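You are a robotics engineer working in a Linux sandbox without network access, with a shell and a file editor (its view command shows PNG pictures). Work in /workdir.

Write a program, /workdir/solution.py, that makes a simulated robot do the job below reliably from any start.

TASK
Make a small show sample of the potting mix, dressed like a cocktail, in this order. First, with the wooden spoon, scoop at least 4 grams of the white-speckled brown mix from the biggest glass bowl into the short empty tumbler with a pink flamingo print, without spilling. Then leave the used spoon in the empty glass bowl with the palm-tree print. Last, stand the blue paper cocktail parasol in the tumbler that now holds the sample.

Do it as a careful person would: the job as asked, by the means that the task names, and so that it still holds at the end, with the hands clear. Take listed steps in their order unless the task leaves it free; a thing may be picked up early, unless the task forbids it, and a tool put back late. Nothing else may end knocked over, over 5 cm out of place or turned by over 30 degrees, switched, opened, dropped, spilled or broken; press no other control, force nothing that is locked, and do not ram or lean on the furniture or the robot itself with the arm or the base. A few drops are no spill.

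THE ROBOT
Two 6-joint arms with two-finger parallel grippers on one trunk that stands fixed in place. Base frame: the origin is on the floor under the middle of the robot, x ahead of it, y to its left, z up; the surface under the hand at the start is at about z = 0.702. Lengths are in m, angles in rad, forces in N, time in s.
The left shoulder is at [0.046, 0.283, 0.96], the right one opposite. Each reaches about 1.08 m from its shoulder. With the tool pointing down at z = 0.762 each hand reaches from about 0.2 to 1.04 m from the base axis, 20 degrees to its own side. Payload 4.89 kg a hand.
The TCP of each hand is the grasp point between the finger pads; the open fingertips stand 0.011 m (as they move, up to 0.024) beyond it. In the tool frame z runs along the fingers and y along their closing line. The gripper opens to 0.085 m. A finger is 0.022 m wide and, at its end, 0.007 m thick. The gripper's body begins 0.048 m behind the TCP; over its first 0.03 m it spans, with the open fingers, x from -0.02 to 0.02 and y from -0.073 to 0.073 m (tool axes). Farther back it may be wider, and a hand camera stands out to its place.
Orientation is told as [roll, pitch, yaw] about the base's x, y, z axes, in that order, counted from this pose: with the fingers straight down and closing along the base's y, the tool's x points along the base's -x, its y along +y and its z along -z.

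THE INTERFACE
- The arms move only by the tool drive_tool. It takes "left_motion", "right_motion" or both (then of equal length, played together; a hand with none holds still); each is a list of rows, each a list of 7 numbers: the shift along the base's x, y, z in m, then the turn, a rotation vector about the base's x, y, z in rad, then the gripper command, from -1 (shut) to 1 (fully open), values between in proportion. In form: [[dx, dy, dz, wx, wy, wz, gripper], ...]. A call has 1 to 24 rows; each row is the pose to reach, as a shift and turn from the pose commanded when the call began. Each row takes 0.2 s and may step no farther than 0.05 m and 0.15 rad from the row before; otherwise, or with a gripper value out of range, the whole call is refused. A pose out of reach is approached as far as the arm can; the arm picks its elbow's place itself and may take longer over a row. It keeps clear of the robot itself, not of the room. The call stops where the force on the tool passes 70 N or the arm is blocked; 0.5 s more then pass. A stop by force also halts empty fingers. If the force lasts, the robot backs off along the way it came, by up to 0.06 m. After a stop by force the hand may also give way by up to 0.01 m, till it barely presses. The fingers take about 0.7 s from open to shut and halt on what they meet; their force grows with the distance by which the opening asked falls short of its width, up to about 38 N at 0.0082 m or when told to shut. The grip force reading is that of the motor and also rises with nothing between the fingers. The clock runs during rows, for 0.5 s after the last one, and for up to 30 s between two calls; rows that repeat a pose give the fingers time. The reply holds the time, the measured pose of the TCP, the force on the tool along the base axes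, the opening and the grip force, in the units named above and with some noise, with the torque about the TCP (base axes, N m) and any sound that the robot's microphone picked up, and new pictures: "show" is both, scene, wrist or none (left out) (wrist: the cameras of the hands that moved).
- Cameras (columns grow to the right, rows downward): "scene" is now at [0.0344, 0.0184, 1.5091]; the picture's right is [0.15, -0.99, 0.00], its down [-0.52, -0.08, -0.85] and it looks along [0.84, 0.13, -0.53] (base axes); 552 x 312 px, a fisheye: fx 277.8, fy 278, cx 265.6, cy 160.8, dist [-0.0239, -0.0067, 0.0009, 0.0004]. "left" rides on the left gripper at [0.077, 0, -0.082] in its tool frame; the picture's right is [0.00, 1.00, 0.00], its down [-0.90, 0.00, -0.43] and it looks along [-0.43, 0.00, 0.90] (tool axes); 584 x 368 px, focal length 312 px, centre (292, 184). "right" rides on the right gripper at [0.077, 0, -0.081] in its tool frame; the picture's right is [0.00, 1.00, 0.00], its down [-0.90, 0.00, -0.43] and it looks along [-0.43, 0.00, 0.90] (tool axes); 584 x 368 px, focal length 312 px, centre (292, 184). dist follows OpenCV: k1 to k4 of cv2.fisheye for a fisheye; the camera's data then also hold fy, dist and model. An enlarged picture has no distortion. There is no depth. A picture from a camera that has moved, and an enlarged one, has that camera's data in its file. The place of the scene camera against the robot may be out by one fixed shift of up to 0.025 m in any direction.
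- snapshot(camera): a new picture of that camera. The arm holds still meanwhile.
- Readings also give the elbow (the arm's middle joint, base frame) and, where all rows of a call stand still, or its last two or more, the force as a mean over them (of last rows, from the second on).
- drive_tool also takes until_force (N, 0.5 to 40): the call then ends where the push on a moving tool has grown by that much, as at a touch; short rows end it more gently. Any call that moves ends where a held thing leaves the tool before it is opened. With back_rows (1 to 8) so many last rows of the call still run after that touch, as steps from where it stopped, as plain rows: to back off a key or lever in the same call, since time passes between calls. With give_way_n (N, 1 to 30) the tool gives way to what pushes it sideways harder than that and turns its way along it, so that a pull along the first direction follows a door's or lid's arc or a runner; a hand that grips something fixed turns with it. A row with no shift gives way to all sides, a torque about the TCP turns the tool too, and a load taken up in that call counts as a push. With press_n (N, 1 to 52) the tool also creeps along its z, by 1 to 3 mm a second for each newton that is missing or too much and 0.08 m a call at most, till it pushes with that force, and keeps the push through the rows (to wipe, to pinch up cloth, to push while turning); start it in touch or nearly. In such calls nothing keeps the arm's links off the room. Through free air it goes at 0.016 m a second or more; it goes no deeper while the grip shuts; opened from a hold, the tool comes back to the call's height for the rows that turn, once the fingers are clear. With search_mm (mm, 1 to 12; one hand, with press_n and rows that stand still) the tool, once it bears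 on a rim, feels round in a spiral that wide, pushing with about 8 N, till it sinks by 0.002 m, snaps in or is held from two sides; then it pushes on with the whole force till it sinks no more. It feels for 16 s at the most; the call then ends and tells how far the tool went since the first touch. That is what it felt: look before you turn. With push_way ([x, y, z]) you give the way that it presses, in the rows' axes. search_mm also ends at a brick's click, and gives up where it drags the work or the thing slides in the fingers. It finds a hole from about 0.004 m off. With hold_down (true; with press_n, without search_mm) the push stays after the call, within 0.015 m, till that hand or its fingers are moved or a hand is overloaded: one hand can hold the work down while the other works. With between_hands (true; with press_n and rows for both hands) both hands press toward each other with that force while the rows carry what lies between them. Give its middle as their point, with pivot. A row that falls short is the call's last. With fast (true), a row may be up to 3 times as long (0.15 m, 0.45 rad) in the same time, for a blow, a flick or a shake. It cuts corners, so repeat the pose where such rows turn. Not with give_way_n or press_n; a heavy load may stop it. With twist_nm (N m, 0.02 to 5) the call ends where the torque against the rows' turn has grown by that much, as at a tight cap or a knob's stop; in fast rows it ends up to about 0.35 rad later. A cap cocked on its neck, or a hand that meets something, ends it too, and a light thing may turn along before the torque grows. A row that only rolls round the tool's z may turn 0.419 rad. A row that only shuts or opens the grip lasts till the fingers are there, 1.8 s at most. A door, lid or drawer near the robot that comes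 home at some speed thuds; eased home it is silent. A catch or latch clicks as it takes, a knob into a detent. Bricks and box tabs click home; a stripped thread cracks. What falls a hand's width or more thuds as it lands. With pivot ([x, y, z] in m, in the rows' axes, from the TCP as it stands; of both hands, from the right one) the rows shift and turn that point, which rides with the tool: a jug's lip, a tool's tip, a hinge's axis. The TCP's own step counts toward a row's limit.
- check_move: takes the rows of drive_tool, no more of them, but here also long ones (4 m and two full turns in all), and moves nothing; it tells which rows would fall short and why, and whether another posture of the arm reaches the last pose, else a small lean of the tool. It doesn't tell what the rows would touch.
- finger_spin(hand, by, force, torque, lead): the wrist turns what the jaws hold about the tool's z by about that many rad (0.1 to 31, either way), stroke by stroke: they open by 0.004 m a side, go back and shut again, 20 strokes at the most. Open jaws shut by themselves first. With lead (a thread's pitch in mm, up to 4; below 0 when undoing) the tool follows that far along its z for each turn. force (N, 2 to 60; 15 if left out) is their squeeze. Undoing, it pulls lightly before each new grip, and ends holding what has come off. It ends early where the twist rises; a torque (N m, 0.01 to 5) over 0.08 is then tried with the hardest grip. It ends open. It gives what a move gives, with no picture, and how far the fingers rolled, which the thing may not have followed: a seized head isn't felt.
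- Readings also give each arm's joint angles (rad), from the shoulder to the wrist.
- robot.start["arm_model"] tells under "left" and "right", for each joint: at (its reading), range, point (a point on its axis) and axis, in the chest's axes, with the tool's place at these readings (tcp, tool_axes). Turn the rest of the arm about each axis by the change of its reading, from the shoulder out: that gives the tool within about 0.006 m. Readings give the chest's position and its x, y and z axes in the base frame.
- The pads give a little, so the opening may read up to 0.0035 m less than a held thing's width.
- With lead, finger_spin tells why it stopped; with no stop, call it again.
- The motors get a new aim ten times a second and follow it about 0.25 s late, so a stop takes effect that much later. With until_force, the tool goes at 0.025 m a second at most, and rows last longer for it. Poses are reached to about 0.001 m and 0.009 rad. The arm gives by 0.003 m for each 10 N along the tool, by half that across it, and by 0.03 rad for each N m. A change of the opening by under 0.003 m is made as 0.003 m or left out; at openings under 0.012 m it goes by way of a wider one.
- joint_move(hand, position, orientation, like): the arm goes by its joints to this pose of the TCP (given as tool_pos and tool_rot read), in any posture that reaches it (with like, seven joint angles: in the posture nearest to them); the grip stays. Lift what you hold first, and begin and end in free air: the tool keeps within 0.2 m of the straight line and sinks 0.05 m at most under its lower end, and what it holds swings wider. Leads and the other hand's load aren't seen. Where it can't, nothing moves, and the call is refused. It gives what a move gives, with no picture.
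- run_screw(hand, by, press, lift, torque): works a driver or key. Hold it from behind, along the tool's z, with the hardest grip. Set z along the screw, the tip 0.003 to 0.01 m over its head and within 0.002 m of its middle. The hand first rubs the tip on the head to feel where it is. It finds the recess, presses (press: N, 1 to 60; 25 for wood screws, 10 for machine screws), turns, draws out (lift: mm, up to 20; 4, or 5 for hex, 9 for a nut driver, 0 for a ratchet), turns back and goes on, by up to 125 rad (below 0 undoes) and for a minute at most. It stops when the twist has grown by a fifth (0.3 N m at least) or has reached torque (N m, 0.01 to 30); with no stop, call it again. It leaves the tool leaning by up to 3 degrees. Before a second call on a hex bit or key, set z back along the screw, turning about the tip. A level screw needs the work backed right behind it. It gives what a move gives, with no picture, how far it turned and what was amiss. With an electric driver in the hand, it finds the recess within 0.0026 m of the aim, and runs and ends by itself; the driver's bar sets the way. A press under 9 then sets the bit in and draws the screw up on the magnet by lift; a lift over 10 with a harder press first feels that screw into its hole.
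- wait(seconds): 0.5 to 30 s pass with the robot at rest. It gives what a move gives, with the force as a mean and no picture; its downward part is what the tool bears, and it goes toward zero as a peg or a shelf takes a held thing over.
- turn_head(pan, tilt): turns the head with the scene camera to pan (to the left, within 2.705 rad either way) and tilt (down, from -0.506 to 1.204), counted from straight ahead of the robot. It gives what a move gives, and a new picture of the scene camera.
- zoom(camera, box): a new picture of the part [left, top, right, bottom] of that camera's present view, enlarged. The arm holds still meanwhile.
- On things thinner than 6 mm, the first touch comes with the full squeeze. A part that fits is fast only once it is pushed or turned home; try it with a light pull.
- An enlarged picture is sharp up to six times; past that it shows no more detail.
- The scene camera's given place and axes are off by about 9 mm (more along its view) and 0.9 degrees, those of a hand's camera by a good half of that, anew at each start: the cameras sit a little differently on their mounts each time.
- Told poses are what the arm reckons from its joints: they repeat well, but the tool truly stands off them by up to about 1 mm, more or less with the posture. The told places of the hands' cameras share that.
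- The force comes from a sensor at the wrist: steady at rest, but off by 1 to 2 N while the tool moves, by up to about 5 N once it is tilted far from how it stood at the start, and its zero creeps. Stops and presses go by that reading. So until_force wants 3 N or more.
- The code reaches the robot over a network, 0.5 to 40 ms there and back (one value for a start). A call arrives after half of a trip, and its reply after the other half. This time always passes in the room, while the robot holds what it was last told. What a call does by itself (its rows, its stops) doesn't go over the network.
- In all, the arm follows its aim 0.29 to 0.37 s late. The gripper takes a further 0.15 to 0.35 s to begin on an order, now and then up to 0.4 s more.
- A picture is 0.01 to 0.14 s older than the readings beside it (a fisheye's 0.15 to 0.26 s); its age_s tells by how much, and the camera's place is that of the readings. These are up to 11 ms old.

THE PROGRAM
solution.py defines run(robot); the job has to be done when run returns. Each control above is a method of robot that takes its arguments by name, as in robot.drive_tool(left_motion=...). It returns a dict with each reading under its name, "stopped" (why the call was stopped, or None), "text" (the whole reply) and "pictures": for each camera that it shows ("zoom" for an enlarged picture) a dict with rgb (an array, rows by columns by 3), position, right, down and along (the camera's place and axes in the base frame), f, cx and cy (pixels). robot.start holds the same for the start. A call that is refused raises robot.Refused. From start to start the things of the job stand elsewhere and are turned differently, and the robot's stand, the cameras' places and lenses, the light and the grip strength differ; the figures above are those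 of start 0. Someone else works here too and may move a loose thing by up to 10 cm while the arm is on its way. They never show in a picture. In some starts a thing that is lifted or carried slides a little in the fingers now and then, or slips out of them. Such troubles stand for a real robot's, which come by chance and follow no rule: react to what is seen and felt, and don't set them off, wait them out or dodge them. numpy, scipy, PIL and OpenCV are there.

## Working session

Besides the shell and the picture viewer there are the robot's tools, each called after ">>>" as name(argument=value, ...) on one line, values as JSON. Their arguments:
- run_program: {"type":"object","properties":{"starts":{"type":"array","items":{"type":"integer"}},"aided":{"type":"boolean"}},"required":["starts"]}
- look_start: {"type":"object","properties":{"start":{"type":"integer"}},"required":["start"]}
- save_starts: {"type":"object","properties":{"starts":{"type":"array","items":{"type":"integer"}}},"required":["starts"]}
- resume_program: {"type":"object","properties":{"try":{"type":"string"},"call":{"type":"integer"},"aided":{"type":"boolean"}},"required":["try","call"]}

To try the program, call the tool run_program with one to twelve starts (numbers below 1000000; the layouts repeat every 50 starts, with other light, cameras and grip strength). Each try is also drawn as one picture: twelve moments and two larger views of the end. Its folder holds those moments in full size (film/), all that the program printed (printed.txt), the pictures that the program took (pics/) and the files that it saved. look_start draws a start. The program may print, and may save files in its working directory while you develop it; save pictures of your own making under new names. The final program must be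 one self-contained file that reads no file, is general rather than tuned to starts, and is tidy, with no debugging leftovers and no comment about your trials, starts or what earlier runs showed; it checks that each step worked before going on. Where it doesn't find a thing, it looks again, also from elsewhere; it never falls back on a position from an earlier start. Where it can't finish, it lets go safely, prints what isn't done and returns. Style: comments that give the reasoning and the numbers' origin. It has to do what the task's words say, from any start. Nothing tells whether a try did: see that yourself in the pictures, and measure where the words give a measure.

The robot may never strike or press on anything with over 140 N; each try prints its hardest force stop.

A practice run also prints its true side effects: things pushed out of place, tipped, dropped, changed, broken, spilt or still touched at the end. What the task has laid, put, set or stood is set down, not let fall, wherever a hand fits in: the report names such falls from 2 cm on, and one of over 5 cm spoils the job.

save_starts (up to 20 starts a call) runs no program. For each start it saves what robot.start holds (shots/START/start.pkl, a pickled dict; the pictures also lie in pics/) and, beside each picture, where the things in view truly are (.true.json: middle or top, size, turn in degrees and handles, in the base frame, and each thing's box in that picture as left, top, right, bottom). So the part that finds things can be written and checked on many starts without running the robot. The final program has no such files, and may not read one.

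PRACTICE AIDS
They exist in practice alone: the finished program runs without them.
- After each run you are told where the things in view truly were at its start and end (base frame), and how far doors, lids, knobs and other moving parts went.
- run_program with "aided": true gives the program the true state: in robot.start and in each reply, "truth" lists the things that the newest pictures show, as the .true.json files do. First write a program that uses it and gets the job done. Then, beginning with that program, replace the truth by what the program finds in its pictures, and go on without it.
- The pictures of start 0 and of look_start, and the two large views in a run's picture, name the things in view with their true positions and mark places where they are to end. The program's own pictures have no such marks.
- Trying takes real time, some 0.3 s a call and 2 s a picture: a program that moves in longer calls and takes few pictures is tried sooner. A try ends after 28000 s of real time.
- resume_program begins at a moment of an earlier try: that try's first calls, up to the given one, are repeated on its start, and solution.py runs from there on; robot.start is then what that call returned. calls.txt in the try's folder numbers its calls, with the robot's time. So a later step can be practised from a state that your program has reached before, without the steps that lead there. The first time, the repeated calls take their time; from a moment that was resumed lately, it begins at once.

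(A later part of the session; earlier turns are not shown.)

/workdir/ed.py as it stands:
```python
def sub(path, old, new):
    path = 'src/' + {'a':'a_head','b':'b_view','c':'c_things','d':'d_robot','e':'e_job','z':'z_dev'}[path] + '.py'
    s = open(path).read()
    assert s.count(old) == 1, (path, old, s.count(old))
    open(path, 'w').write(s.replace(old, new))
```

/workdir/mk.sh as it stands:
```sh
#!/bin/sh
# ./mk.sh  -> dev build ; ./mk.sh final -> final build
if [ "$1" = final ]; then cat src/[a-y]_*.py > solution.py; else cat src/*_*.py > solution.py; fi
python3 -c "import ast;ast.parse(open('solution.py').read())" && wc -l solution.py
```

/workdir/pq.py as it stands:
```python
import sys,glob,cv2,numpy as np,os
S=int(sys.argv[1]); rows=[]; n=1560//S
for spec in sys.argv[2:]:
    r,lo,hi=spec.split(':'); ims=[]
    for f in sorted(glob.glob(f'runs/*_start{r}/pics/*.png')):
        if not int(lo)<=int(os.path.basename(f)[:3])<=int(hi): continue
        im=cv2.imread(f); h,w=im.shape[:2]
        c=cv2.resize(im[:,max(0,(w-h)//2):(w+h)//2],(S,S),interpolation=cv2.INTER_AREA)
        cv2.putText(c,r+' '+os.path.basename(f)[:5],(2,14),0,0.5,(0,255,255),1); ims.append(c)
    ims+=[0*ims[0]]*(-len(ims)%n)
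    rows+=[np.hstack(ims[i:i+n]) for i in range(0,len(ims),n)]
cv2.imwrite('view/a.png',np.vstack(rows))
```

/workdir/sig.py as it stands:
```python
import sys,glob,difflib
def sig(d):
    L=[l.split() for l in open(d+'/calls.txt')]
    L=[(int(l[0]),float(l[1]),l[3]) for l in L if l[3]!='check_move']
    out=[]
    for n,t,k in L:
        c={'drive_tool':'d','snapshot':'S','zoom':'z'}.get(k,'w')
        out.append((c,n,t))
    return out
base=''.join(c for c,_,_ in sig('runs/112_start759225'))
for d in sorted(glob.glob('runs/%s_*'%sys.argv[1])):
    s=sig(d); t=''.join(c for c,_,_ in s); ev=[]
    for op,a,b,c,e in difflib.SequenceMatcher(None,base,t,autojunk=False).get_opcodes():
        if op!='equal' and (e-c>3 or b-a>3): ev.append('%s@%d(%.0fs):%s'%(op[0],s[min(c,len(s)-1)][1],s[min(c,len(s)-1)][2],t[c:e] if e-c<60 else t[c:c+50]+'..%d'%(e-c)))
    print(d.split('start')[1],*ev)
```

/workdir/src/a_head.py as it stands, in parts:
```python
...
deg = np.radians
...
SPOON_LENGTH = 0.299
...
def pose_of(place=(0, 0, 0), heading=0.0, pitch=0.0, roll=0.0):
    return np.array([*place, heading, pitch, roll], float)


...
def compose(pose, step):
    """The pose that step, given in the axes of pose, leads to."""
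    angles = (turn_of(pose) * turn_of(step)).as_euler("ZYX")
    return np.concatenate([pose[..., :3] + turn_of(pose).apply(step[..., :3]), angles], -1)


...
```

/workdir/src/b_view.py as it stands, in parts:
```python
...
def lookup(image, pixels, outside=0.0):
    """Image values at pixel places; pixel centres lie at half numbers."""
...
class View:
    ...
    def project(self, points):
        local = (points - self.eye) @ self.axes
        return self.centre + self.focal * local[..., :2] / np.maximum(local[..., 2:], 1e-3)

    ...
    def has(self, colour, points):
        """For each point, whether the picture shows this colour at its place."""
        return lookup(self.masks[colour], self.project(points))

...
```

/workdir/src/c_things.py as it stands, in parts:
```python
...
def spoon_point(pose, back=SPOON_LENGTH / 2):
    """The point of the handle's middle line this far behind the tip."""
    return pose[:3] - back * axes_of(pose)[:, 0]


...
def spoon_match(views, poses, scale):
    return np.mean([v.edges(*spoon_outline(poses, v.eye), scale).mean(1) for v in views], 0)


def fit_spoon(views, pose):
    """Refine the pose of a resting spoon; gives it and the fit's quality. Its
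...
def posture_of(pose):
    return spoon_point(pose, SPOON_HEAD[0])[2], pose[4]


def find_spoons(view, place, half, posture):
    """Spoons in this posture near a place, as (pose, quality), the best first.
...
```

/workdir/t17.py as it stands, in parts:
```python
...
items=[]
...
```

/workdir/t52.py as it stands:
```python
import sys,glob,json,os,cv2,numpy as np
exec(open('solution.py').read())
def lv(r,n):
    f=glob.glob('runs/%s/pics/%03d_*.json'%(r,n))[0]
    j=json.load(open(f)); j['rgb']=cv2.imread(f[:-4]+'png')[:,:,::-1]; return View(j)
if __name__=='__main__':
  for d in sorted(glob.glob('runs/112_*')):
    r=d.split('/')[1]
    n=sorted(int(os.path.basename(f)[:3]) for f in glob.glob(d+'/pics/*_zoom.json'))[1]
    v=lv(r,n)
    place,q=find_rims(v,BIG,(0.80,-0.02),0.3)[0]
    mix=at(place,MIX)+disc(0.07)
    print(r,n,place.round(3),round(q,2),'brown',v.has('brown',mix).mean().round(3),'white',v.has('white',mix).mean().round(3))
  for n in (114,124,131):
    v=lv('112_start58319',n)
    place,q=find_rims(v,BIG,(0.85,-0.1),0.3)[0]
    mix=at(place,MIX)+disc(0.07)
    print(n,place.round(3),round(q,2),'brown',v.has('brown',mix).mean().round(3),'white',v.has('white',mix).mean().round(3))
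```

>>> run_program(starts=[467641,705354,462398,193900,350915,213605,703806,152909,526737,551908,78311,435871], aided=false)

```text
start 467641: the program ran to its end; ended at 278 s after 377 calls; force stops 0; side effects: none; picture: runs/117_start467641/film.png
truly, at the start (base frame, m): wooden spoon middle [0.545, -0.115, 0.71], turned 88.0 degrees; big palm-print bowl middle [0.9, -0.056, 0.758], turned -90.0 degrees; flamingo tumbler middle [0.448, 0.054, 0.745], turned -19.0 degrees; medium palm-print bowl middle [0.675, -0.125, 0.742], turned -85.0 degrees; paper cocktail parasol middle [0.921, 0.169, 0.83], turned -85.0 degrees; potted climbing plant middle [0.79, -0.32, 0.815], turned -90.0 degrees; small nursery pot middle [0.595, -0.37, 0.744], turned -90.0 degrees; small flamingo bowl middle [0.71, 0.245, 0.738], turned -35.0 degrees; plain glass tumbler middle [0.615, 0.375, 0.745], turned -20.0 degrees; palm-print tumbler middle [0.74, 0.385, 0.745], turned 0.0 degrees; flour scoop middle [0.565, 0.18, 0.723], turned -86.0 degrees; flamingo stirrer middle [0.938, 0.179, 0.808], turned -89.0 degrees; potted tradescantia middle [0.909, 0.308, 0.863], turned -90.0 degrees; spotted paper straw middle [0.942, 0.165, 0.825], turned -88.0 degrees; small palm-print bowl middle [0.725, 0.075, 0.738], turned -70.0 degrees; tall flamingo glass middle [0.929, 0.17, 0.782], turned -90.0 degrees
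truly, at the end (base frame, m): wooden spoon middle [0.597, -0.206, 0.789], turned 13.0 degrees; big palm-print bowl middle [0.9, -0.056, 0.758], turned -90.0 degrees; flamingo tumbler middle [0.448, 0.054, 0.745], turned -19.0 degrees; medium palm-print bowl middle [0.674, -0.19, 0.742], turned -86.0 degrees; paper cocktail parasol middle [0.425, 0.041, 0.76], turned -85.0 degrees; small nursery pot middle [0.595, -0.37, 0.744], turned -90.0 degrees; plain glass tumbler middle [0.615, 0.375, 0.745], turned -20.0 degrees
truly, parts that move: kitchen scale tare button slides from 0 (shut) to 2 (open) mm: -0 at the start, -0 to -0 on the way, -0 at the end; left table drawer slides from 0 (shut) to 300 (open) mm: 0 at the start, 0 to 0 on the way, 0 at the end; right table drawer slides from 0 (shut) to 300 (open) mm: 0 at the start, 0 to 0 on the way, 0 at the end; pull-out reading board slides from 0 (shut) to 150 (open) mm: 150 at the start, 150 to 150 on the way, 150 at the end
Done.

start 705354: the program ran to its end; ended at 257 s after 320 calls; force stops 0; side effects: none; picture: runs/117_start705354/film.png
truly, at the start (base frame, m): wooden spoon middle [0.595, -0.115, 0.71], turned 88.0 degrees; big palm-print bowl middle [0.95, -0.056, 0.758], turned -90.0 degrees; flamingo tumbler middle [0.426, 0.004, 0.745], turned -168.0 degrees; medium palm-print bowl middle [0.725, -0.125, 0.742], turned -85.0 degrees; paper cocktail parasol middle [0.971, 0.169, 0.83], turned -85.0 degrees; potted climbing plant middle [0.84, -0.32, 0.815], turned -90.0 degrees; small nursery pot middle [0.645, -0.37, 0.744], turned -90.0 degrees; flour scoop middle [0.615, 0.18, 0.723], turned -86.0 degrees; small flamingo bowl middle [0.76, 0.245, 0.738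], turned -35.0 degrees; plain glass tumbler middle [0.665, 0.375, 0.745], turned -20.0 degrees; small palm-print bowl middle [0.775, 0.075, 0.738], turned -70.0 degrees; palm-print tumbler middle [0.79, 0.385, 0.745], turned 0.0 degrees; kitchen scale middle [0.685, -0.575, 0.711], turned -90.0 degrees
truly, at the end (base frame, m): wooden spoon middle [0.651, -0.15, 0.789], turned 17.0 degrees; big palm-print bowl middle [0.95, -0.056, 0.758], turned -90.0 degrees; flamingo tumbler middle [0.426, 0.004, 0.745], turned -168.0 degrees; medium palm-print bowl middle [0.725, -0.125, 0.742], turned -85.0 degrees; paper cocktail parasol middle [0.404, -0.01, 0.76], turned -85.0 degrees
truly, parts that move: left table drawer slides from 0 (shut) to 300 (open) mm: 0 at the start, 0 to 0 on the way, 0 at the end; right table drawer slides from 0 (shut) to 300 (open) mm: 0 at the start, 0 to 0 on the way, 0 at the end; pull-out reading board slides from 0 (shut) to 150 (open) mm: 150 at the start, 150 to 150 on the way, 150 at the end
Done.

start 462398: the program ran to its end; ended at 275 s after 349 calls; force stops 0; side effects: none; picture: runs/117_start462398/film.png
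truly, at the start (base frame, m): wooden spoon middle [0.514, -0.107, 0.71], turned -83.0 degrees; big palm-print bowl middle [0.9, -0.056, 0.758], turned -90.0 degrees; flamingo tumbler middle [0.405, -0.014, 0.745], turned 70.0 degrees; medium palm-print bowl middle [0.675, -0.125, 0.742], turned -85.0 degrees; paper cocktail parasol middle [0.921, 0.169, 0.83], turned -85.0 degrees; flour scoop middle [0.565, 0.18, 0.723], turned -86.0 degrees; small flamingo bowl middle [0.71, 0.245, 0.738], turned -35.0 degrees; small nursery pot middle [0.595, -0.37, 0.744], turned -90.0 degrees; plain glass tumbler middle [0.615, 0.375, 0.745], turned -20.0 degrees; potted climbing plant middle [0.79, -0.32, 0.815], turned -90.0 degrees; small palm-print bowl middle [0.725, 0.075, 0.738], turned -70.0 degrees; palm-print tumbler middle [0.74, 0.385, 0.745], turned 0.0 degrees
truly, at the end (base frame, m): wooden spoon middle [0.602, -0.153, 0.789], turned 19.0 degrees; big palm-print bowl middle [0.9, -0.056, 0.758], turned -90.0 degrees; flamingo tumbler middle [0.405, -0.014, 0.745], turned 70.0 degrees; medium palm-print bowl middle [0.675, -0.125, 0.742], turned -85.0 degrees; paper cocktail parasol middle [0.383, -0.028, 0.76], turned -85.0 degrees; small nursery pot middle [0.595, -0.37, 0.744], turned -90.0 degrees; plain glass tumbler middle [0.615, 0.375, 0.745], turned -20.0 degrees
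truly, parts that move: kitchen scale tare button slides from 0 (shut) to 2 (open) mm: -0 at the start, -0 to -0 on the way, -0 at the end; left table drawer slides from 0 (shut) to 300 (open) mm: 0 at the start, 0 to 0 on the way, 0 at the end; pull-out reading board slides from 0 (shut) to 150 (open) mm: 150 at the start, 150 to 150 on the way, 150 at the end
Done.

start 193900: the program ran to its end; ended at 528 s after 626 calls; force stops 0; side effects: none; picture: runs/117_start193900/film.png
truly, at the start (base frame, m): wooden spoon middle [0.545, -0.165, 0.71], turned 88.0 degrees; big palm-print bowl middle [0.9, -0.106, 0.758], turned -90.0 degrees; flamingo tumbler middle [0.387, -0.022, 0.745], turned 75.0 degrees; medium palm-print bowl middle [0.675, -0.175, 0.742], turned -85.0 degrees; paper cocktail parasol middle [0.921, 0.119, 0.83], turned -85.0 degrees; small nursery pot middle [0.595, -0.42, 0.744], turned -90.0 degrees; potted climbing plant middle [0.79, -0.37, 0.815], turned -90.0 degrees; small flamingo bowl middle [0.71, 0.195, 0.738], turned -35.0 degrees; flour scoop middle [0.565, 0.13, 0.723], turned -86.0 degrees; plain glass tumbler middle [0.615, 0.325, 0.745], turned -20.0 degrees; palm-print tumbler middle [0.74, 0.335, 0.745], turned 0.0 degrees; small palm-print bowl middle [0.725, 0.025, 0.738], turned -70.0 degrees; flamingo stirrer middle [0.938, 0.129, 0.808], turned -89.0 degrees; kitchen scale middle [0.635, -0.625, 0.711], turned -90.0 degrees; spotted paper straw middle [0.942, 0.115, 0.825], turned -88.0 degrees
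truly, at the end (base frame, m): wooden spoon middle [0.818, -0.127, 0.811], turned 19.0 degrees; big palm-print bowl middle [0.9, -0.106, 0.758], turned -90.0 degrees; flamingo tumbler middle [0.387, -0.022, 0.745], turned 75.0 degrees; medium palm-print bowl middle [0.675, -0.175, 0.742], turned -85.0 degrees; paper cocktail parasol middle [0.921, 0.119, 0.83], turned -85.0 degrees; small nursery pot middle [0.595, -0.42, 0.744], turned -90.0 degrees
truly, parts that move: left table drawer slides from 0 (shut) to 300 (open) mm: 0 at the start, 0 to 0 on the way, 0 at the end; right table drawer slides from 0 (shut) to 300 (open) mm: 0 at the start, 0 to 0 on the way, 0 at the end; kitchen scale tare button slides from 0 (shut) to 2 (open) mm: -0 at the start, -0 to -0 on the way, -0 at the end
Stopped: the spoon is nowhere to be seen. Not done: leave the spoon in the empty bowl; stand the parasol in the tumbler

start 350915: the program ran to its end; ended at 382 s after 465 calls; force stops 0; side effects: none; picture: runs/117_start350915/film.png
truly, at the start (base frame, m): wooden spoon middle [0.545, -0.165, 0.71], turned 88.0 degrees; big palm-print bowl middle [0.9, -0.105, 0.758], turned -90.0 degrees; flamingo tumbler middle [0.37, -0.064, 0.745], turned -128.0 degrees; medium palm-print bowl middle [0.675, -0.175, 0.742], turned -85.0 degrees; paper cocktail parasol middle [0.921, 0.12, 0.83], turned -85.0 degrees; small nursery pot middle [0.595, -0.42, 0.744], turned -90.0 degrees; small flamingo bowl middle [0.71, 0.195, 0.738], turned -35.0 degrees; potted climbing plant middle [0.79, -0.37, 0.815], turned -90.0 degrees; plain glass tumbler middle [0.615, 0.325, 0.745], turned -20.0 degrees; flour scoop middle [0.565, 0.13, 0.723], turned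 -86.0 degrees; palm-print tumbler middle [0.74, 0.335, 0.745], turned 0.0 degrees; flamingo stirrer middle [0.938, 0.129, 0.808], turned -89.0 degrees; small palm-print bowl middle [0.725, 0.025, 0.738], turned -70.0 degrees; spotted paper straw middle [0.942, 0.115, 0.825], turned -88.0 degrees; potted tradescantia middle [0.909, 0.259, 0.863], turned -90.0 degrees; tall flamingo glass middle [0.929, 0.121, 0.782], turned -90.0 degrees
truly, at the end (base frame, m): wooden spoon middle [0.6, -0.196, 0.789], turned 15.0 degrees; big palm-print bowl middle [0.9, -0.105, 0.758], turned -90.0 degrees; flamingo tumbler middle [0.37, -0.064, 0.745], turned -128.0 degrees; medium palm-print bowl middle [0.675, -0.175, 0.742], turned -85.0 degrees; paper cocktail parasol middle [0.349, -0.077, 0.76], turned -85.0 degrees; small nursery pot middle [0.595, -0.42, 0.744], turned -90.0 degrees
truly, parts that move: left table drawer slides from 0 (shut) to 300 (open) mm: 0 at the start, 0 to 0 on the way, 0 at the end; right table drawer slides from 0 (shut) to 300 (open) mm: 0 at the start, 0 to 0 on the way, 0 at the end; pull-out reading board slides from 0 (shut) to 150 (open) mm: 150 at the start, 150 to 150 on the way, 150 at the end
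Done.

start 213605: the program ran to its end; ended at 369 s after 456 calls; force stops 0; side effects: none; picture: runs/117_start213605/film.png
truly, at the start (base frame, m): wooden spoon middle [0.545, -0.115, 0.71], turned 88.0 degrees; big palm-print bowl middle [0.9, -0.056, 0.758], turned -90.0 degrees; flamingo tumbler middle [0.413, -0.037, 0.745], turned -17.0 degrees; medium palm-print bowl middle [0.675, -0.125, 0.742], turned -85.0 degrees; small nursery pot middle [0.595, -0.37, 0.744], turned -90.0 degrees; potted climbing plant middle [0.79, -0.32, 0.815], turned -90.0 degrees; flour scoop middle [0.565, 0.18, 0.723], turned -86.0 degrees; small palm-print bowl middle [0.725, 0.075, 0.738], turned -70.0 degrees; small flamingo bowl middle [0.71, 0.245, 0.738], turned -35.0 degrees; plain glass tumbler middle [0.615, 0.375, 0.745], turned -20.0 degrees; kitchen scale middle [0.635, -0.575, 0.711], turned -90.0 degrees; kitchen scale tare button middle [0.549, -0.63, 0.721], slid to -0.0 (shut 0.0, open 0.002); palm-print tumbler middle [0.74, 0.385, 0.745], turned 0.0 degrees; left table drawer middle [0.455, 0.057, 0.597], slid to 0.0 (shut 0.0, open 0.3)
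truly, at the end (base frame, m): wooden spoon middle [0.601, -0.15, 0.789], turned 19.0 degrees; big palm-print bowl middle [0.9, -0.056, 0.758], turned -90.0 degrees; flamingo tumbler middle [0.402, -0.035, 0.745], turned -16.0 degrees; medium palm-print bowl middle [0.675, -0.125, 0.742], turned -85.0 degrees; paper cocktail parasol middle [0.379, -0.047, 0.76], turned -107.0 degrees; small nursery pot middle [0.595, -0.37, 0.744], turned -90.0 degrees; plain glass tumbler middle [0.615, 0.375, 0.745], turned -20.0 degrees
truly, parts that move: kitchen scale tare button slides from 0 (shut) to 2 (open) mm: -0 at the start, -0 to -0 on the way, -0 at the end; left table drawer slides from 0 (shut) to 300 (open) mm: 0 at the start, 0 to 0 on the way, 0 at the end; right table drawer slides from 0 (shut) to 300 (open) mm: 0 at the start, 0 to 0 on the way, 0 at the end
Done.

start 703806: the program ran to its end; ended at 256 s after 366 calls; force stops 0; side effects: none; picture: runs/117_start703806/film.png
truly, at the start (base frame, m): wooden spoon middle [0.595, -0.065, 0.71], turned 88.0 degrees; big palm-print bowl middle [0.95, -0.006, 0.758], turned -90.0 degrees; flamingo tumbler middle [0.491, 0.088, 0.745], turned -26.0 degrees; medium palm-print bowl middle [0.725, -0.075, 0.742], turned -85.0 degrees; paper cocktail parasol middle [0.971, 0.219, 0.83], turned -85.0 degrees; potted climbing plant middle [0.84, -0.27, 0.815], turned -90.0 degrees; small nursery pot middle [0.645, -0.32, 0.744], turned -90.0 degrees; flour scoop middle [0.615, 0.23, 0.723], turned -86.0 degrees; plain glass tumbler middle [0.665, 0.425, 0.745], turned -20.0 degrees; small flamingo bowl middle [0.76, 0.295, 0.738], turned -35.0 degrees; small palm-print bowl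 middle [0.775, 0.125, 0.738], turned -70.0 degrees; palm-print tumbler middle [0.79, 0.435, 0.745], turned 0.0 degrees
truly, at the end (base frame, m): wooden spoon middle [0.654, -0.105, 0.788], turned 22.0 degrees; big palm-print bowl middle [0.95, -0.006, 0.758], turned -90.0 degrees; flamingo tumbler middle [0.491, 0.088, 0.745], turned -26.0 degrees; medium palm-print bowl middle [0.725, -0.075, 0.742], turned -85.0 degrees; paper cocktail parasol middle [0.469, 0.076, 0.76], turned -89.0 degrees
truly, parts that move: left table drawer slides from 0 (shut) to 300 (open) mm: 0 at the start, 0 to 0 on the way, 0 at the end; right table drawer slides from 0 (shut) to 300 (open) mm: 0 at the start, 0 to 0 on the way, 0 at the end; pull-out reading board slides from 0 (shut) to 150 (open) mm: 150 at the start, 150 to 150 on the way, 150 at the end
Done.

start 152909: the program ran to its end; ended at 266 s after 343 calls; force stops 0; side effects: none; picture: runs/117_start152909/film.png
truly, at the start (base frame, m): wooden spoon middle [0.545, -0.065, 0.71], turned 88.0 degrees; big palm-print bowl middle [0.9, -0.006, 0.758], turned -90.0 degrees; flamingo tumbler middle [0.4, 0.021, 0.745], turned 151.0 degrees; medium palm-print bowl middle [0.675, -0.075, 0.742], turned -85.0 degrees; paper cocktail parasol middle [0.921, 0.219, 0.83], turned -85.0 degrees; potted climbing plant middle [0.79, -0.27, 0.815], turned -90.0 degrees; small nursery pot middle [0.595, -0.32, 0.744], turned -90.0 degrees; flour scoop middle [0.565, 0.23, 0.723], turned -86.0 degrees; small flamingo bowl middle [0.71, 0.295, 0.738], turned -35.0 degrees; plain glass tumbler middle [0.615, 0.425, 0.745], turned -20.0 degrees; small palm-print bowl middle [0.725, 0.125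, 0.738], turned -70.0 degrees; palm-print tumbler middle [0.74, 0.435, 0.745], turned 0.0 degrees; flamingo stirrer middle [0.938, 0.229, 0.808], turned -89.0 degrees; spotted paper straw middle [0.942, 0.215, 0.825], turned -88.0 degrees; kitchen scale middle [0.635, -0.525, 0.711], turned -90.0 degrees; potted tradescantia middle [0.909, 0.358, 0.863], turned -90.0 degrees
truly, at the end (base frame, m): wooden spoon middle [0.649, -0.133, 0.789], turned 20.0 degrees; big palm-print bowl middle [0.9, -0.006, 0.758], turned -90.0 degrees; flamingo tumbler middle [0.4, 0.021, 0.745], turned 151.0 degrees; medium palm-print bowl middle [0.723, -0.107, 0.742], turned -82.0 degrees; paper cocktail parasol middle [0.38, 0.006, 0.76], turned -86.0 degrees; plain glass tumbler middle [0.615, 0.425, 0.745], turned -20.0 degrees; small nursery pot middle [0.595, -0.32, 0.744], turned -90.0 degrees; kitchen scale tare button middle [0.549, -0.58, 0.721], slid to -0.0 (shut 0.0, open 0.002)
truly, parts that move: kitchen scale tare button slides from 0 (shut) to 2 (open) mm: -0 at the start, -0 to -0 on the way, -0 at the end; left table drawer slides from 0 (shut) to 300 (open) mm: 0 at the start, 0 to 0 on the way, 0 at the end; right table drawer slides from 0 (shut) to 300 (open) mm: 0 at the start, 0 to 0 on the way, 0 at the end; pull-out reading board slides from 0 (shut) to 150 (open) mm: 150 at the start, 150 to 150 on the way, 150 at the end
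Done.

start 526737: the program ran to its end; ended at 249 s after 315 calls; force stops 0; side effects: none; picture: runs/117_start526737/film.png
truly, at the start (base frame, m): wooden spoon middle [0.545, -0.115, 0.71], turned 88.0 degrees; big palm-print bowl middle [0.9, -0.056, 0.758], turned -90.0 degrees; flamingo tumbler middle [0.356, -0.013, 0.745], turned -155.0 degrees; medium palm-print bowl middle [0.675, -0.125, 0.742], turned -85.0 degrees; paper cocktail parasol middle [0.921, 0.169, 0.83], turned -85.0 degrees; flour scoop middle [0.565, 0.18, 0.723], turned -86.0 degrees; small nursery pot middle [0.595, -0.37, 0.744], turned -90.0 degrees; small flamingo bowl middle [0.71, 0.245, 0.738], turned -35.0 degrees; plain glass tumbler middle [0.615, 0.375, 0.745], turned -20.0 degrees; potted climbing plant middle [0.79, -0.32, 0.815], turned -90.0 degrees; small palm-print bowl middle [0.725, 0.075, 0.738], turned -70.0 degrees; palm-print tumbler middle [0.74, 0.385, 0.745], turned 0.0 degrees
truly, at the end (base frame, m): wooden spoon middle [0.602, -0.151, 0.789], turned 19.0 degrees; big palm-print bowl middle [0.9, -0.056, 0.758], turned -90.0 degrees; flamingo tumbler middle [0.356, -0.013, 0.745], turned -155.0 degrees; medium palm-print bowl middle [0.675, -0.125, 0.742], turned -85.0 degrees; paper cocktail parasol middle [0.334, -0.029, 0.76], turned -86.0 degrees; small nursery pot middle [0.595, -0.37, 0.744], turned -90.0 degrees; plain glass tumbler middle [0.615, 0.375, 0.745], turned -20.0 degrees
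truly, parts that move: kitchen scale tare button slides from 0 (shut) to 2 (open) mm: -0 at the start, -0 to -0 on the way, -0 at the end; left table drawer slides from 0 (shut) to 300 (open) mm: 0 at the start, 0 to 0 on the way, 0 at the end; right table drawer slides from 0 (shut) to 300 (open) mm: 0 at the start, 0 to 0 on the way, 0 at the end; pull-out reading board slides from 0 (shut) to 150 (open) mm: 150 at the start, 150 to 150 on the way, 150 at the end
Done.

start 551908: the program ran to its end; ended at 306 s after 422 calls; force stops 0; side effects: none; picture: runs/117_start551908/film.png
truly, at the start (base frame, m): wooden spoon middle [0.505, -0.204, 0.71], turned -83.0 degrees; big palm-print bowl middle [0.9, -0.106, 0.758], turned -90.0 degrees; flamingo tumbler middle [0.387, -0.084, 0.745], turned 21.0 degrees; medium palm-print bowl middle [0.675, -0.175, 0.742], turned -85.0 degrees; paper cocktail parasol middle [0.921, 0.119, 0.83], turned -85.0 degrees; small nursery pot middle [0.595, -0.42, 0.744], turned -90.0 degrees; potted climbing plant middle [0.79, -0.37, 0.815], turned -90.0 degrees; flour scoop middle [0.565, 0.13, 0.723], turned -86.0 degrees; kitchen scale middle [0.635, -0.625, 0.711], turned -90.0 degrees; small flamingo bowl middle [0.71, 0.195, 0.738], turned -35.0 degrees; small palm-print bowl middle [0.725, 0.025, 0.738], turned -70.0 degrees; kitchen scale tare button middle [0.549, -0.68, 0.721], slid to -0.0 (shut 0.0, open 0.002); plain glass tumbler middle [0.615, 0.325, 0.745], turned -20.0 degrees; palm-print tumbler middle [0.74, 0.335, 0.745], turned 0.0 degrees
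truly, at the end (base frame, m): wooden spoon middle [0.601, -0.196, 0.788], turned 15.0 degrees; big palm-print bowl middle [0.9, -0.106, 0.758], turned -90.0 degrees; flamingo tumbler middle [0.387, -0.084, 0.745], turned 21.0 degrees; medium palm-print bowl middle [0.675, -0.175, 0.742], turned -85.0 degrees; paper cocktail parasol middle [0.401, -0.107, 0.761], turned -78.0 degrees; small nursery pot middle [0.595, -0.42, 0.744], turned -90.0 degrees
truly, parts that move: kitchen scale tare button slides from 0 (shut) to 2 (open) mm: -0 at the start, -0 to -0 on the way, -0 at the end; left table drawer slides from 0 (shut) to 300 (open) mm: 0 at the start, 0 to 0 on the way, 0 at the end; pull-out reading board slides from 0 (shut) to 150 (open) mm: 150 at the start, 150 to 150 on the way, 150 at the end
Done.

start 78311: the program ran to its end; ended at 255 s after 316 calls; force stops 0; side effects: none; picture: runs/117_start78311/film.png
truly, at the start (base frame, m): wooden spoon middle [0.495, -0.115, 0.71], turned 88.0 degrees; big palm-print bowl middle [0.85, -0.056, 0.758], turned -90.0 degrees; flamingo tumbler middle [0.284, 0.03, 0.745], turned -90.0 degrees; medium palm-print bowl middle [0.625, -0.125, 0.742], turned -85.0 degrees; paper cocktail parasol middle [0.871, 0.169, 0.83], turned -85.0 degrees; potted climbing plant middle [0.74, -0.32, 0.815], turned -90.0 degrees; plain glass tumbler middle [0.565, 0.375, 0.745], turned -20.0 degrees; small flamingo bowl middle [0.66, 0.245, 0.738], turned -35.0 degrees; palm-print tumbler middle [0.69, 0.385, 0.745], turned 0.0 degrees; flour scoop middle [0.515, 0.18, 0.723], turned -86.0 degrees; small nursery pot middle [0.545, -0.37, 0.744], turned -90.0 degrees; flamingo stirrer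 middle [0.888, 0.179, 0.808], turned -89.0 degrees; potted tradescantia middle [0.859, 0.309, 0.863], turned -90.0 degrees; small palm-print bowl middle [0.675, 0.075, 0.738], turned -70.0 degrees; spotted paper straw middle [0.892, 0.165, 0.825], turned -88.0 degrees; tall flamingo glass middle [0.879, 0.17, 0.782], turned -90.0 degrees
truly, at the end (base frame, m): wooden spoon middle [0.552, -0.152, 0.789], turned 21.0 degrees; big palm-print bowl middle [0.85, -0.056, 0.758], turned -90.0 degrees; flamingo tumbler middle [0.284, 0.03, 0.745], turned -90.0 degrees; medium palm-print bowl middle [0.625, -0.125, 0.742], turned -85.0 degrees; paper cocktail parasol middle [0.262, 0.017, 0.76], turned -84.0 degrees; small nursery pot middle [0.545, -0.37, 0.744], turned -90.0 degrees; plain glass tumbler middle [0.565, 0.375, 0.745], turned -20.0 degrees; kitchen scale tare button middle [0.499, -0.63, 0.721], slid to -0.0 (shut 0.0, open 0.002)
truly, parts that move: kitchen scale tare button slides from 0 (shut) to 2 (open) mm: -0 at the start, -0 to -0 on the way, -0 at the end; left table drawer slides from 0 (shut) to 300 (open) mm: 0 at the start, 0 to 0 on the way, 0 at the end; right table drawer slides from 0 (shut) to 300 (open) mm: 0 at the start, 0 to 0 on the way, 0 at the end; pull-out reading board slides from 0 (shut) to 150 (open) mm: 150 at the start, 150 to 150 on the way, 150 at the end
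Done.

start 435871: the program ran to its end; ended at 255 s after 315 calls; force stops 0; side effects: none; picture: runs/117_start435871/film.png
truly, at the start (base frame, m): wooden spoon middle [0.495, -0.115, 0.71], turned 88.0 degrees; big palm-print bowl middle [0.85, -0.056, 0.758], turned -90.0 degrees; flamingo tumbler middle [0.321, -0.015, 0.745], turned -104.0 degrees; medium palm-print bowl middle [0.625, -0.125, 0.742], turned -85.0 degrees; paper cocktail parasol middle [0.871, 0.169, 0.83], turned -85.0 degrees; small flamingo bowl middle [0.66, 0.245, 0.738], turned -35.0 degrees; flour scoop middle [0.515, 0.18, 0.723], turned -86.0 degrees; small palm-print bowl middle [0.675, 0.075, 0.738], turned -70.0 degrees; flamingo stirrer middle [0.888, 0.179, 0.808], turned -89.0 degrees; potted climbing plant middle [0.74, -0.32, 0.815], turned -90.0 degrees; plain glass tumbler middle [0.565, 0.375, 0.745], turned -20.0 degrees; small nursery pot middle [0.545, -0.37, 0.744], turned -90.0 degrees; spotted paper straw middle [0.892, 0.165, 0.825], turned -88.0 degrees; palm-print tumbler middle [0.69, 0.385, 0.745], turned 0.0 degrees; potted tradescantia middle [0.859, 0.309, 0.863], turned -90.0 degrees; tall flamingo glass middle [0.879, 0.17, 0.782], turned -90.0 degrees
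truly, at the end (base frame, m): wooden spoon middle [0.552, -0.153, 0.789], turned 20.0 degrees; big palm-print bowl middle [0.85, -0.056, 0.758], turned -90.0 degrees; flamingo tumbler middle [0.321, -0.015, 0.745], turned -104.0 degrees; medium palm-print bowl middle [0.625, -0.125, 0.742], turned -85.0 degrees; paper cocktail parasol middle [0.3, -0.029, 0.76], turned -86.0 degrees; small nursery pot middle [0.545, -0.37, 0.744], turned -90.0 degrees; plain glass tumbler middle [0.565, 0.375, 0.745], turned -20.0 degrees; kitchen scale tare button middle [0.499, -0.63, 0.721], slid to -0.0 (shut 0.0, open 0.002)
truly, parts that move: kitchen scale tare button slides from 0 (shut) to 2 (open) mm: -0 at the start, -0 to -0 on the way, -0 at the end; left table drawer slides from 0 (shut) to 300 (open) mm: 0 at the start, 0 to 0 on the way, 0 at the end; right table drawer slides from 0 (shut) to 300 (open) mm: 0 at the start, 0 to 0 on the way, 0 at the end; pull-out reading board slides from 0 (shut) to 150 (open) mm: 150 at the start, 150 to 150 on the way, 150 at the end
Done.
```

```bash
cd /workdir; python3 sig.py 117 | cut -c1-260; ls runs/117_start193900/pics | grep png | tr '\n' ' ' | sed 's/.png//g; s/_zoom/z/g; s/_right/r/g; s/_left/l/g'; python3 - <<'EOF'
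import glob,cv2,numpy as np,os
fs=sorted(glob.glob('runs/117_start193900/pics/*_right.png'))
fs=[f for f in fs if int(os.path.basename(f)[:3])>100][:6]
ims=[]
for f in fs:
    im=cv2.imread(f); cv2.putText(im,os.path.basename(f)[:3],(2,14),0,0.5,(0,255,255),1); ims.append(im)
cv2.imwrite('view/a.png',np.vstack([np.hstack(ims[i:i+3]) for i in (0,3)]))
EOF
```

```text
152909 i@58(34s):dSdSddzdzdd
193900 i@199(175s):zzdSdSdSdSdSdSd r@278(231s):S i@287(239s):SddSddSddSddS i@369(308s):dddddd d@381(330s): i@396(360s):ddddz i@414(375s):dSdzzdSdSdSdSdSdSdSdSdzzdSddSdSdSddSddSddSddSdSdSd..79
213605 i@293(237s):dzdzzdzdzzSddzdzdzddzddzdzdzzSddzdzdzddzdzzddddddz..68
350915 i@58(34s):dSdSddzdzdzdzdzdd i@274(237s):ddzdzdddddzdzddddzzddSdSdzdzdzdzdzdzdddzdzdddd i@377(331s):zdzdzdzddzdddzdz
435871
462398 i@58(34s):dSdSddzdzdzdzdzdd
467641 i@58(37s):dSdSddzdzdd
526737
551908 i@320(250s):zdzdzddzdzzdzzdzzdddddzdzzdzdzdzddzdzzdzzdzzdddddzdzzdd
703806 i@299(220s):ddzdzzdzdzdzddzd
705354
78311
000l 000r 000_scene 001_scene 004l 007l 011l 017r 021r 024r 028z 029z 036r 042r 049r 053z 054z 055z 056z 058z 065r 069r 077z 081z 084z 087z 090z 096z 103z 109z 112z 125r 129r 137z 141z 144z 147z 150z 154z 159z 163z 177z 180z 193z 196z 208z 209z 219r 223z 224z 231r 237r 243r 248r 254r 260r 267r 271z 272z 278r 285r 291r 297r 307r 317l 326r 336r 345l 355r 364r 368r 376z 380z 383z 386z 389z 392z 397z 401z 413z 416z 427z 430z 442z 443z 452r 457z 458z 464r 468r 474r 480r 484r 490r 497r 503r 507z 508z 514r 522r 528r 534r 543r 552l 562r 571r 575r 581r 591l 600r 609r 613r 619r 623r 630r 636r 645r 651l 662r 666r 
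```

View /workdir/view/a.png

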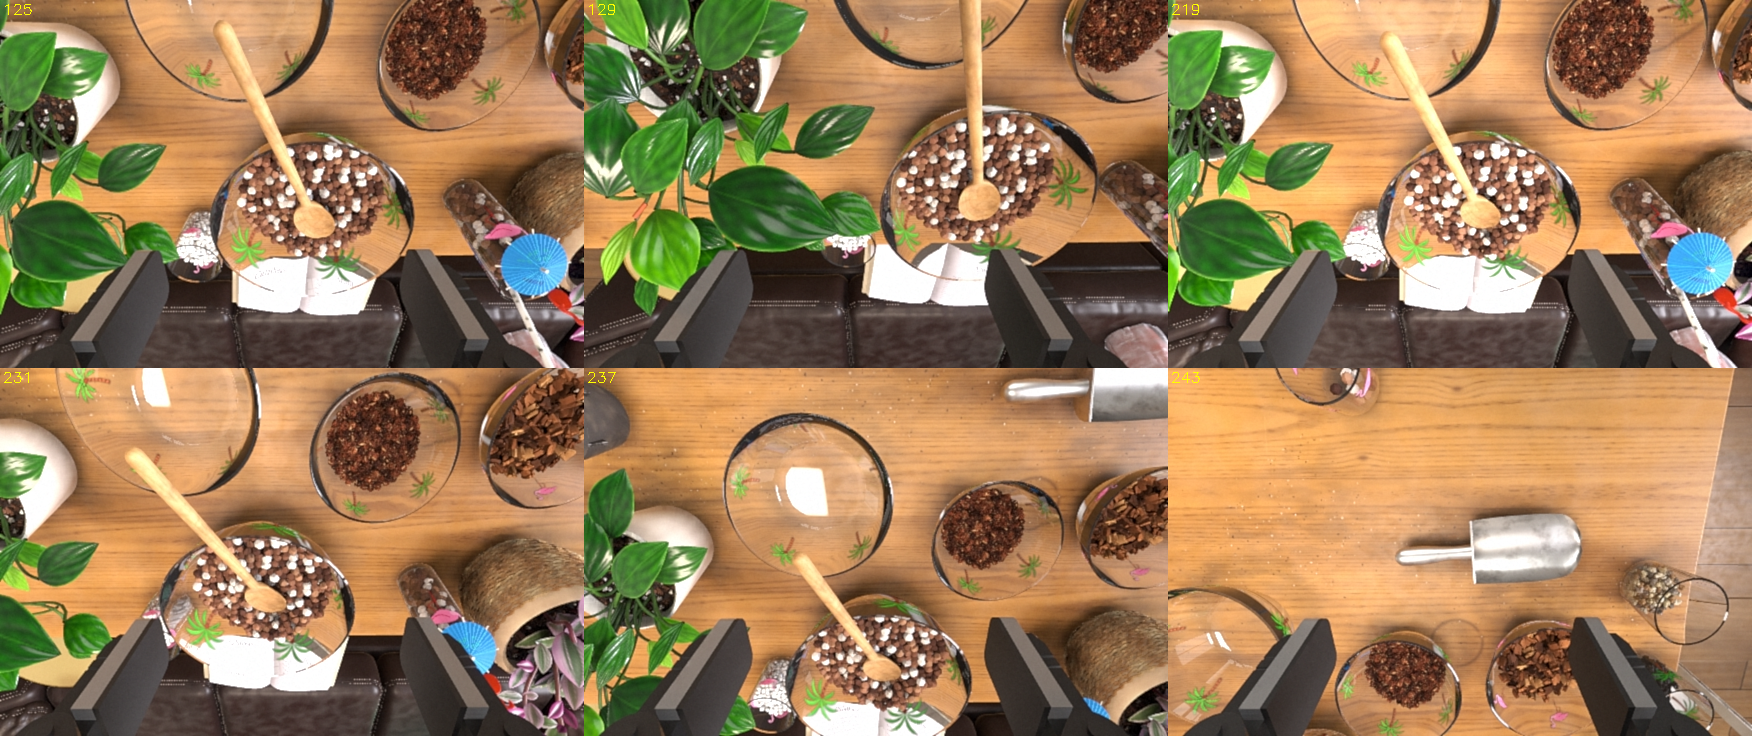

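```bash
cd /workdir; cat > t53.py <<'EOF'
exec(open('t52.py').read().split("if __name__")[0])
def truepose(mid,head):
    return compose(pose_of(mid,deg(head),deg(19)),pose_of((0.1495,0,0)))
for r,ns,mid,h in (('117_start193900',(125,129,219,231,452),(0.818,-0.127,0.811),19),('112_start58319',(351,),(0.768,-0.127,0.811),19)):
  for n in ns:
    try: v=lv(r,n)
    except Exception: print(n,sorted(os.path.basename(f)[:3] for f in glob.glob('runs/%s/pics/*_right.png'%r))); continue
    g=truepose(mid,h)
    fits=[fit_spoon([v],g),*find_spoons(v,g,0.15,posture_of(g))[:1]]
    for pose,q in fits:
        line=spoon_point(pose,np.linspace(0.01,SPOON_LENGTH)[:,None])
        rgb=lookup(v.rgb,v.project(line))
        print(r,n,pose.round(3),'q %.2f edge %.2f wood %.2f'%(q,spoon_match([v],pose[None],0.002)[0],v.has('wood',line).mean()),np.median(rgb,0),(rgb[:,0]>250).mean())
EOF
python3 t53.py
```

```text
117_start193900 125 [ 0.951 -0.09   0.762  0.303  0.332  0.   ] q 0.31 edge 0.52 wood 0.36 [253.84375 216.35352 150.97266] 0.92
117_start193900 125 [ 0.951 -0.09   0.762  0.303  0.332  0.   ] q 0.31 edge 0.52 wood 0.36 [253.90771 216.19238 150.61768] 0.92
117_start193900 129 [ 0.949 -0.089  0.762  0.29   0.332  0.   ] q 0.47 edge 0.47 wood 0.83 [246.85938 184.6836  120.42871] 0.36
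117_start193900 129 [ 0.949 -0.089  0.762  0.29   0.332 -0.   ] q 0.48 edge 0.48 wood 0.83 [246.59375 184.62695 120.48242] 0.34
117_start193900 219 [ 0.936 -0.09   0.762  0.336  0.332  0.   ] q 0.07 edge 0.33 wood 0.12 [254.96777 247.66748 174.49902] 0.96
117_start193900 219 [ 0.922  0.026  0.762 -1.998  0.332 -0.   ] q 0.12 edge 0.20 wood 0.36 [147.75     169.0586   103.203125] 0.22
117_start193900 231 [ 0.937 -0.088  0.762  0.374  0.332  0.   ] q 0.17 edge 0.38 wood 0.26 [254.30176 231.67871 165.77246] 0.84
117_start193900 231 [ 0.839 -0.162  0.762  2.287  0.332  0.   ] q 0.21 edge 0.32 wood 0.39 [138.95312  120.632324  96.19141 ] 0.04
117_start193900 452 [ 0.94  -0.086  0.762  0.34   0.332  0.   ] q 0.08 edge 0.43 wood 0.11 [254.67969 243.14648 174.13477] 0.98
117_start193900 452 [ 0.944 -0.097  0.762  0.044  0.332 -0.   ] q 0.19 edge 0.27 wood 0.42 [198.24805 155.6748  111.18262] 0.38
351 ['000', '017', '021', '024', '036', '042', '054', '064', '084', '094', '114', '124', '140', '144', '201', '206', '259', '263', '350', '362', '368', '374', '381', '385', '427', '432']
```

```bash
cd /workdir; python3 - <<'EOF'
from ed import sub
sub('b','''        red = rg - 0.7 * gb
        red -= np.median(np.append(red[(abs(gb - 0.45) < 0.15) & (abs(red) < 0.15)], 0))
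''','''        red, bright = rg - 0.7 * gb, r > np.log(255)
        red -= np.median(np.append(red[(abs(gb - 0.45) < 0.15) & (abs(red) < 0.15) & ~bright], 0))
        # In bright light, red is cut off at 255, so a lack of it there means nothing.
        red[bright & (red < 0)] = 0
''')
EOF
./mk.sh final; sed -i 's/(351,)/(350,362,381,385)/' t53.py; python3 t53.py | awk 'NR%2==1' | cut -c1-150
python3 - <<'EOF'
import glob,cv2,numpy as np,os,collections
out=[]
for d in sorted(glob.glob('runs/*')):
    for cam in ('right','left','scene'):
        f=d+'/pics/000_%s.png'%cam
        fs=sorted(glob.glob(d+'/pics/*_%s.png'%cam))[1:9]
        if not fs or int(d.split('/')[1].split('_')[0])<100: continue
        out.append((np.mean([(cv2.imread(f)[:,:,2]>250).mean() for f in fs]),cam,d[5:]))
out.sort(reverse=True); print(len(out))
for o in out[:14]: print('%.3f'%o[0],*o[1:])
EOF
```

```text
1600 solution.py
117_start193900 125 [ 0.951 -0.09   0.762  0.303  0.332  0.   ] q 0.52 edge 0.52 wood 1.00 [253.84375 216.35352 150.97266] 0.92
117_start193900 129 [ 0.949 -0.089  0.762  0.29   0.332  0.   ] q 0.47 edge 0.47 wood 0.92 [246.85938 184.6836  120.42871] 0.36
117_start193900 219 [ 0.936 -0.09   0.762  0.336  0.332  0.   ] q 0.33 edge 0.33 wood 1.00 [254.96777 247.66748 174.49902] 0.96
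117_start193900 231 [ 0.937 -0.088  0.762  0.374  0.332  0.   ] q 0.38 edge 0.38 wood 1.00 [254.30176 231.67871 165.77246] 0.84
117_start193900 452 [ 0.94  -0.086  0.762  0.34   0.332  0.   ] q 0.43 edge 0.43 wood 1.00 [254.67969 243.14648 174.13477] 0.98
112_start58319 350 [ 0.884 -0.067  0.762  0.499  0.332  0.   ] q 0.39 edge 0.39 wood 1.00 [234.04443 176.66406 120.80762] 0.12
112_start58319 362 [ 0.902 -0.081  0.762  0.332  0.332  0.   ] q 0.00 edge 0.00 wood 0.00 [0. 0. 0.] 0.0
112_start58319 381 [ 0.88  -0.067  0.762  0.504  0.332  0.   ] q 0.48 edge 0.48 wood 1.00 [228.21045 173.35107 118.21094] 0.0
112_start58319 385 [ 0.88  -0.071  0.762  0.479  0.332  0.   ] q 0.39 edge 0.39 wood 1.00 [229.83301 172.90527 116.3125 ] 0.0
294
0.148 right 117_start193900
0.147 scene 111_start95
0.105 scene 117_start467641
0.089 scene 100_start401
0.077 scene 108_start421
0.062 left 102_start135
0.054 left 106_start135
0.054 left 107_start135
0.049 right 117_start705354
0.048 left 107_start415
0.044 left 117_start467641
0.043 scene 106_start411
0.042 left 106_start235
0.035 right 108_start421
```

```bash
cd /workdir; python3 - <<'EOF'
import glob,cv2,numpy as np
def level(rgb):
    r,g,b=np.moveaxis(np.float32(rgb)+8,-1,0); m=(np.abs(np.log(g/b)-0.45)<0.15)&(r>g)
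    return np.median(g[m])-8
L={'left':[],'right':[],'scene':[]}
for d in sorted(glob.glob('runs/1[01]?_*')):
    for c in L:
        f=glob.glob(d+'/pics/000_%s.png'%c)
        if f: L[c].append((level(cv2.imread(f[0])[:,:,::-1]),d[5:]))
for c,v in L.items():
    v.sort(); print(c,len(v),[ (int(a),b) for a,b in v[:2]],int(v[len(v)//2][0]),[(int(a),b) for a,b in v[-3:]])
EOF
```

```text
left 105 [(82, '117_start705354'), (84, '106_start412')] 106 [(135, '107_start135'), (135, '108_start423'), (135, '117_start467641')]
right 105 [(79, '109_start48'), (79, '111_start48')] 106 [(142, '117_start193900'), (145, '106_start411'), (151, '100_start401')]
scene 105 [(63, '117_start703806'), (64, '108_start409')] 93 [(115, '111_start94'), (120, '117_start152909'), (127, '100_start401')]
```

```bash
cd /workdir; cat > exp_gain.py <<'EOF'


# ---- practice only: every camera's pictures scaled to a given level
def _level(rgb):
    r, g, b = np.moveaxis(np.float32(rgb) + 8, -1, 0)
    return np.median(g[(np.abs(np.log(g / b) - 0.45) < 0.15) & (r > g)]) - 8
_spy_init, _spy_get = Spy.__init__, Spy.__getattr__
def _init2(s, robot):
    _spy_init(s, robot)
    s.__dict__['gain'] = {c: LEVELS[c == 'scene'] / _level(robot.start['pictures'][c]['rgb']) for c in ('left', 'right', 'scene')}
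    log('gain', s.gain)
def _get2(s, n):
    f = _spy_get(s, n)
    def g(**k):
        rep = f(**k)
        for c, p in (rep.get('pictures') or {}).items():
            p['rgb'] = np.uint8(np.clip(np.float32(p['rgb']) * s.gain[k['camera'] if c == 'zoom' else c], 0, 255))
        return rep
    return g
Spy.__init__, Spy.__getattr__ = _init2, _get2
EOF
./mk.sh; (cat exp_gain.py; echo "LEVELS = (160, 135)") >> solution.py; python3 pq.py 130 213605:290:500 551908:330:460
```

```text
1685 solution.py
```

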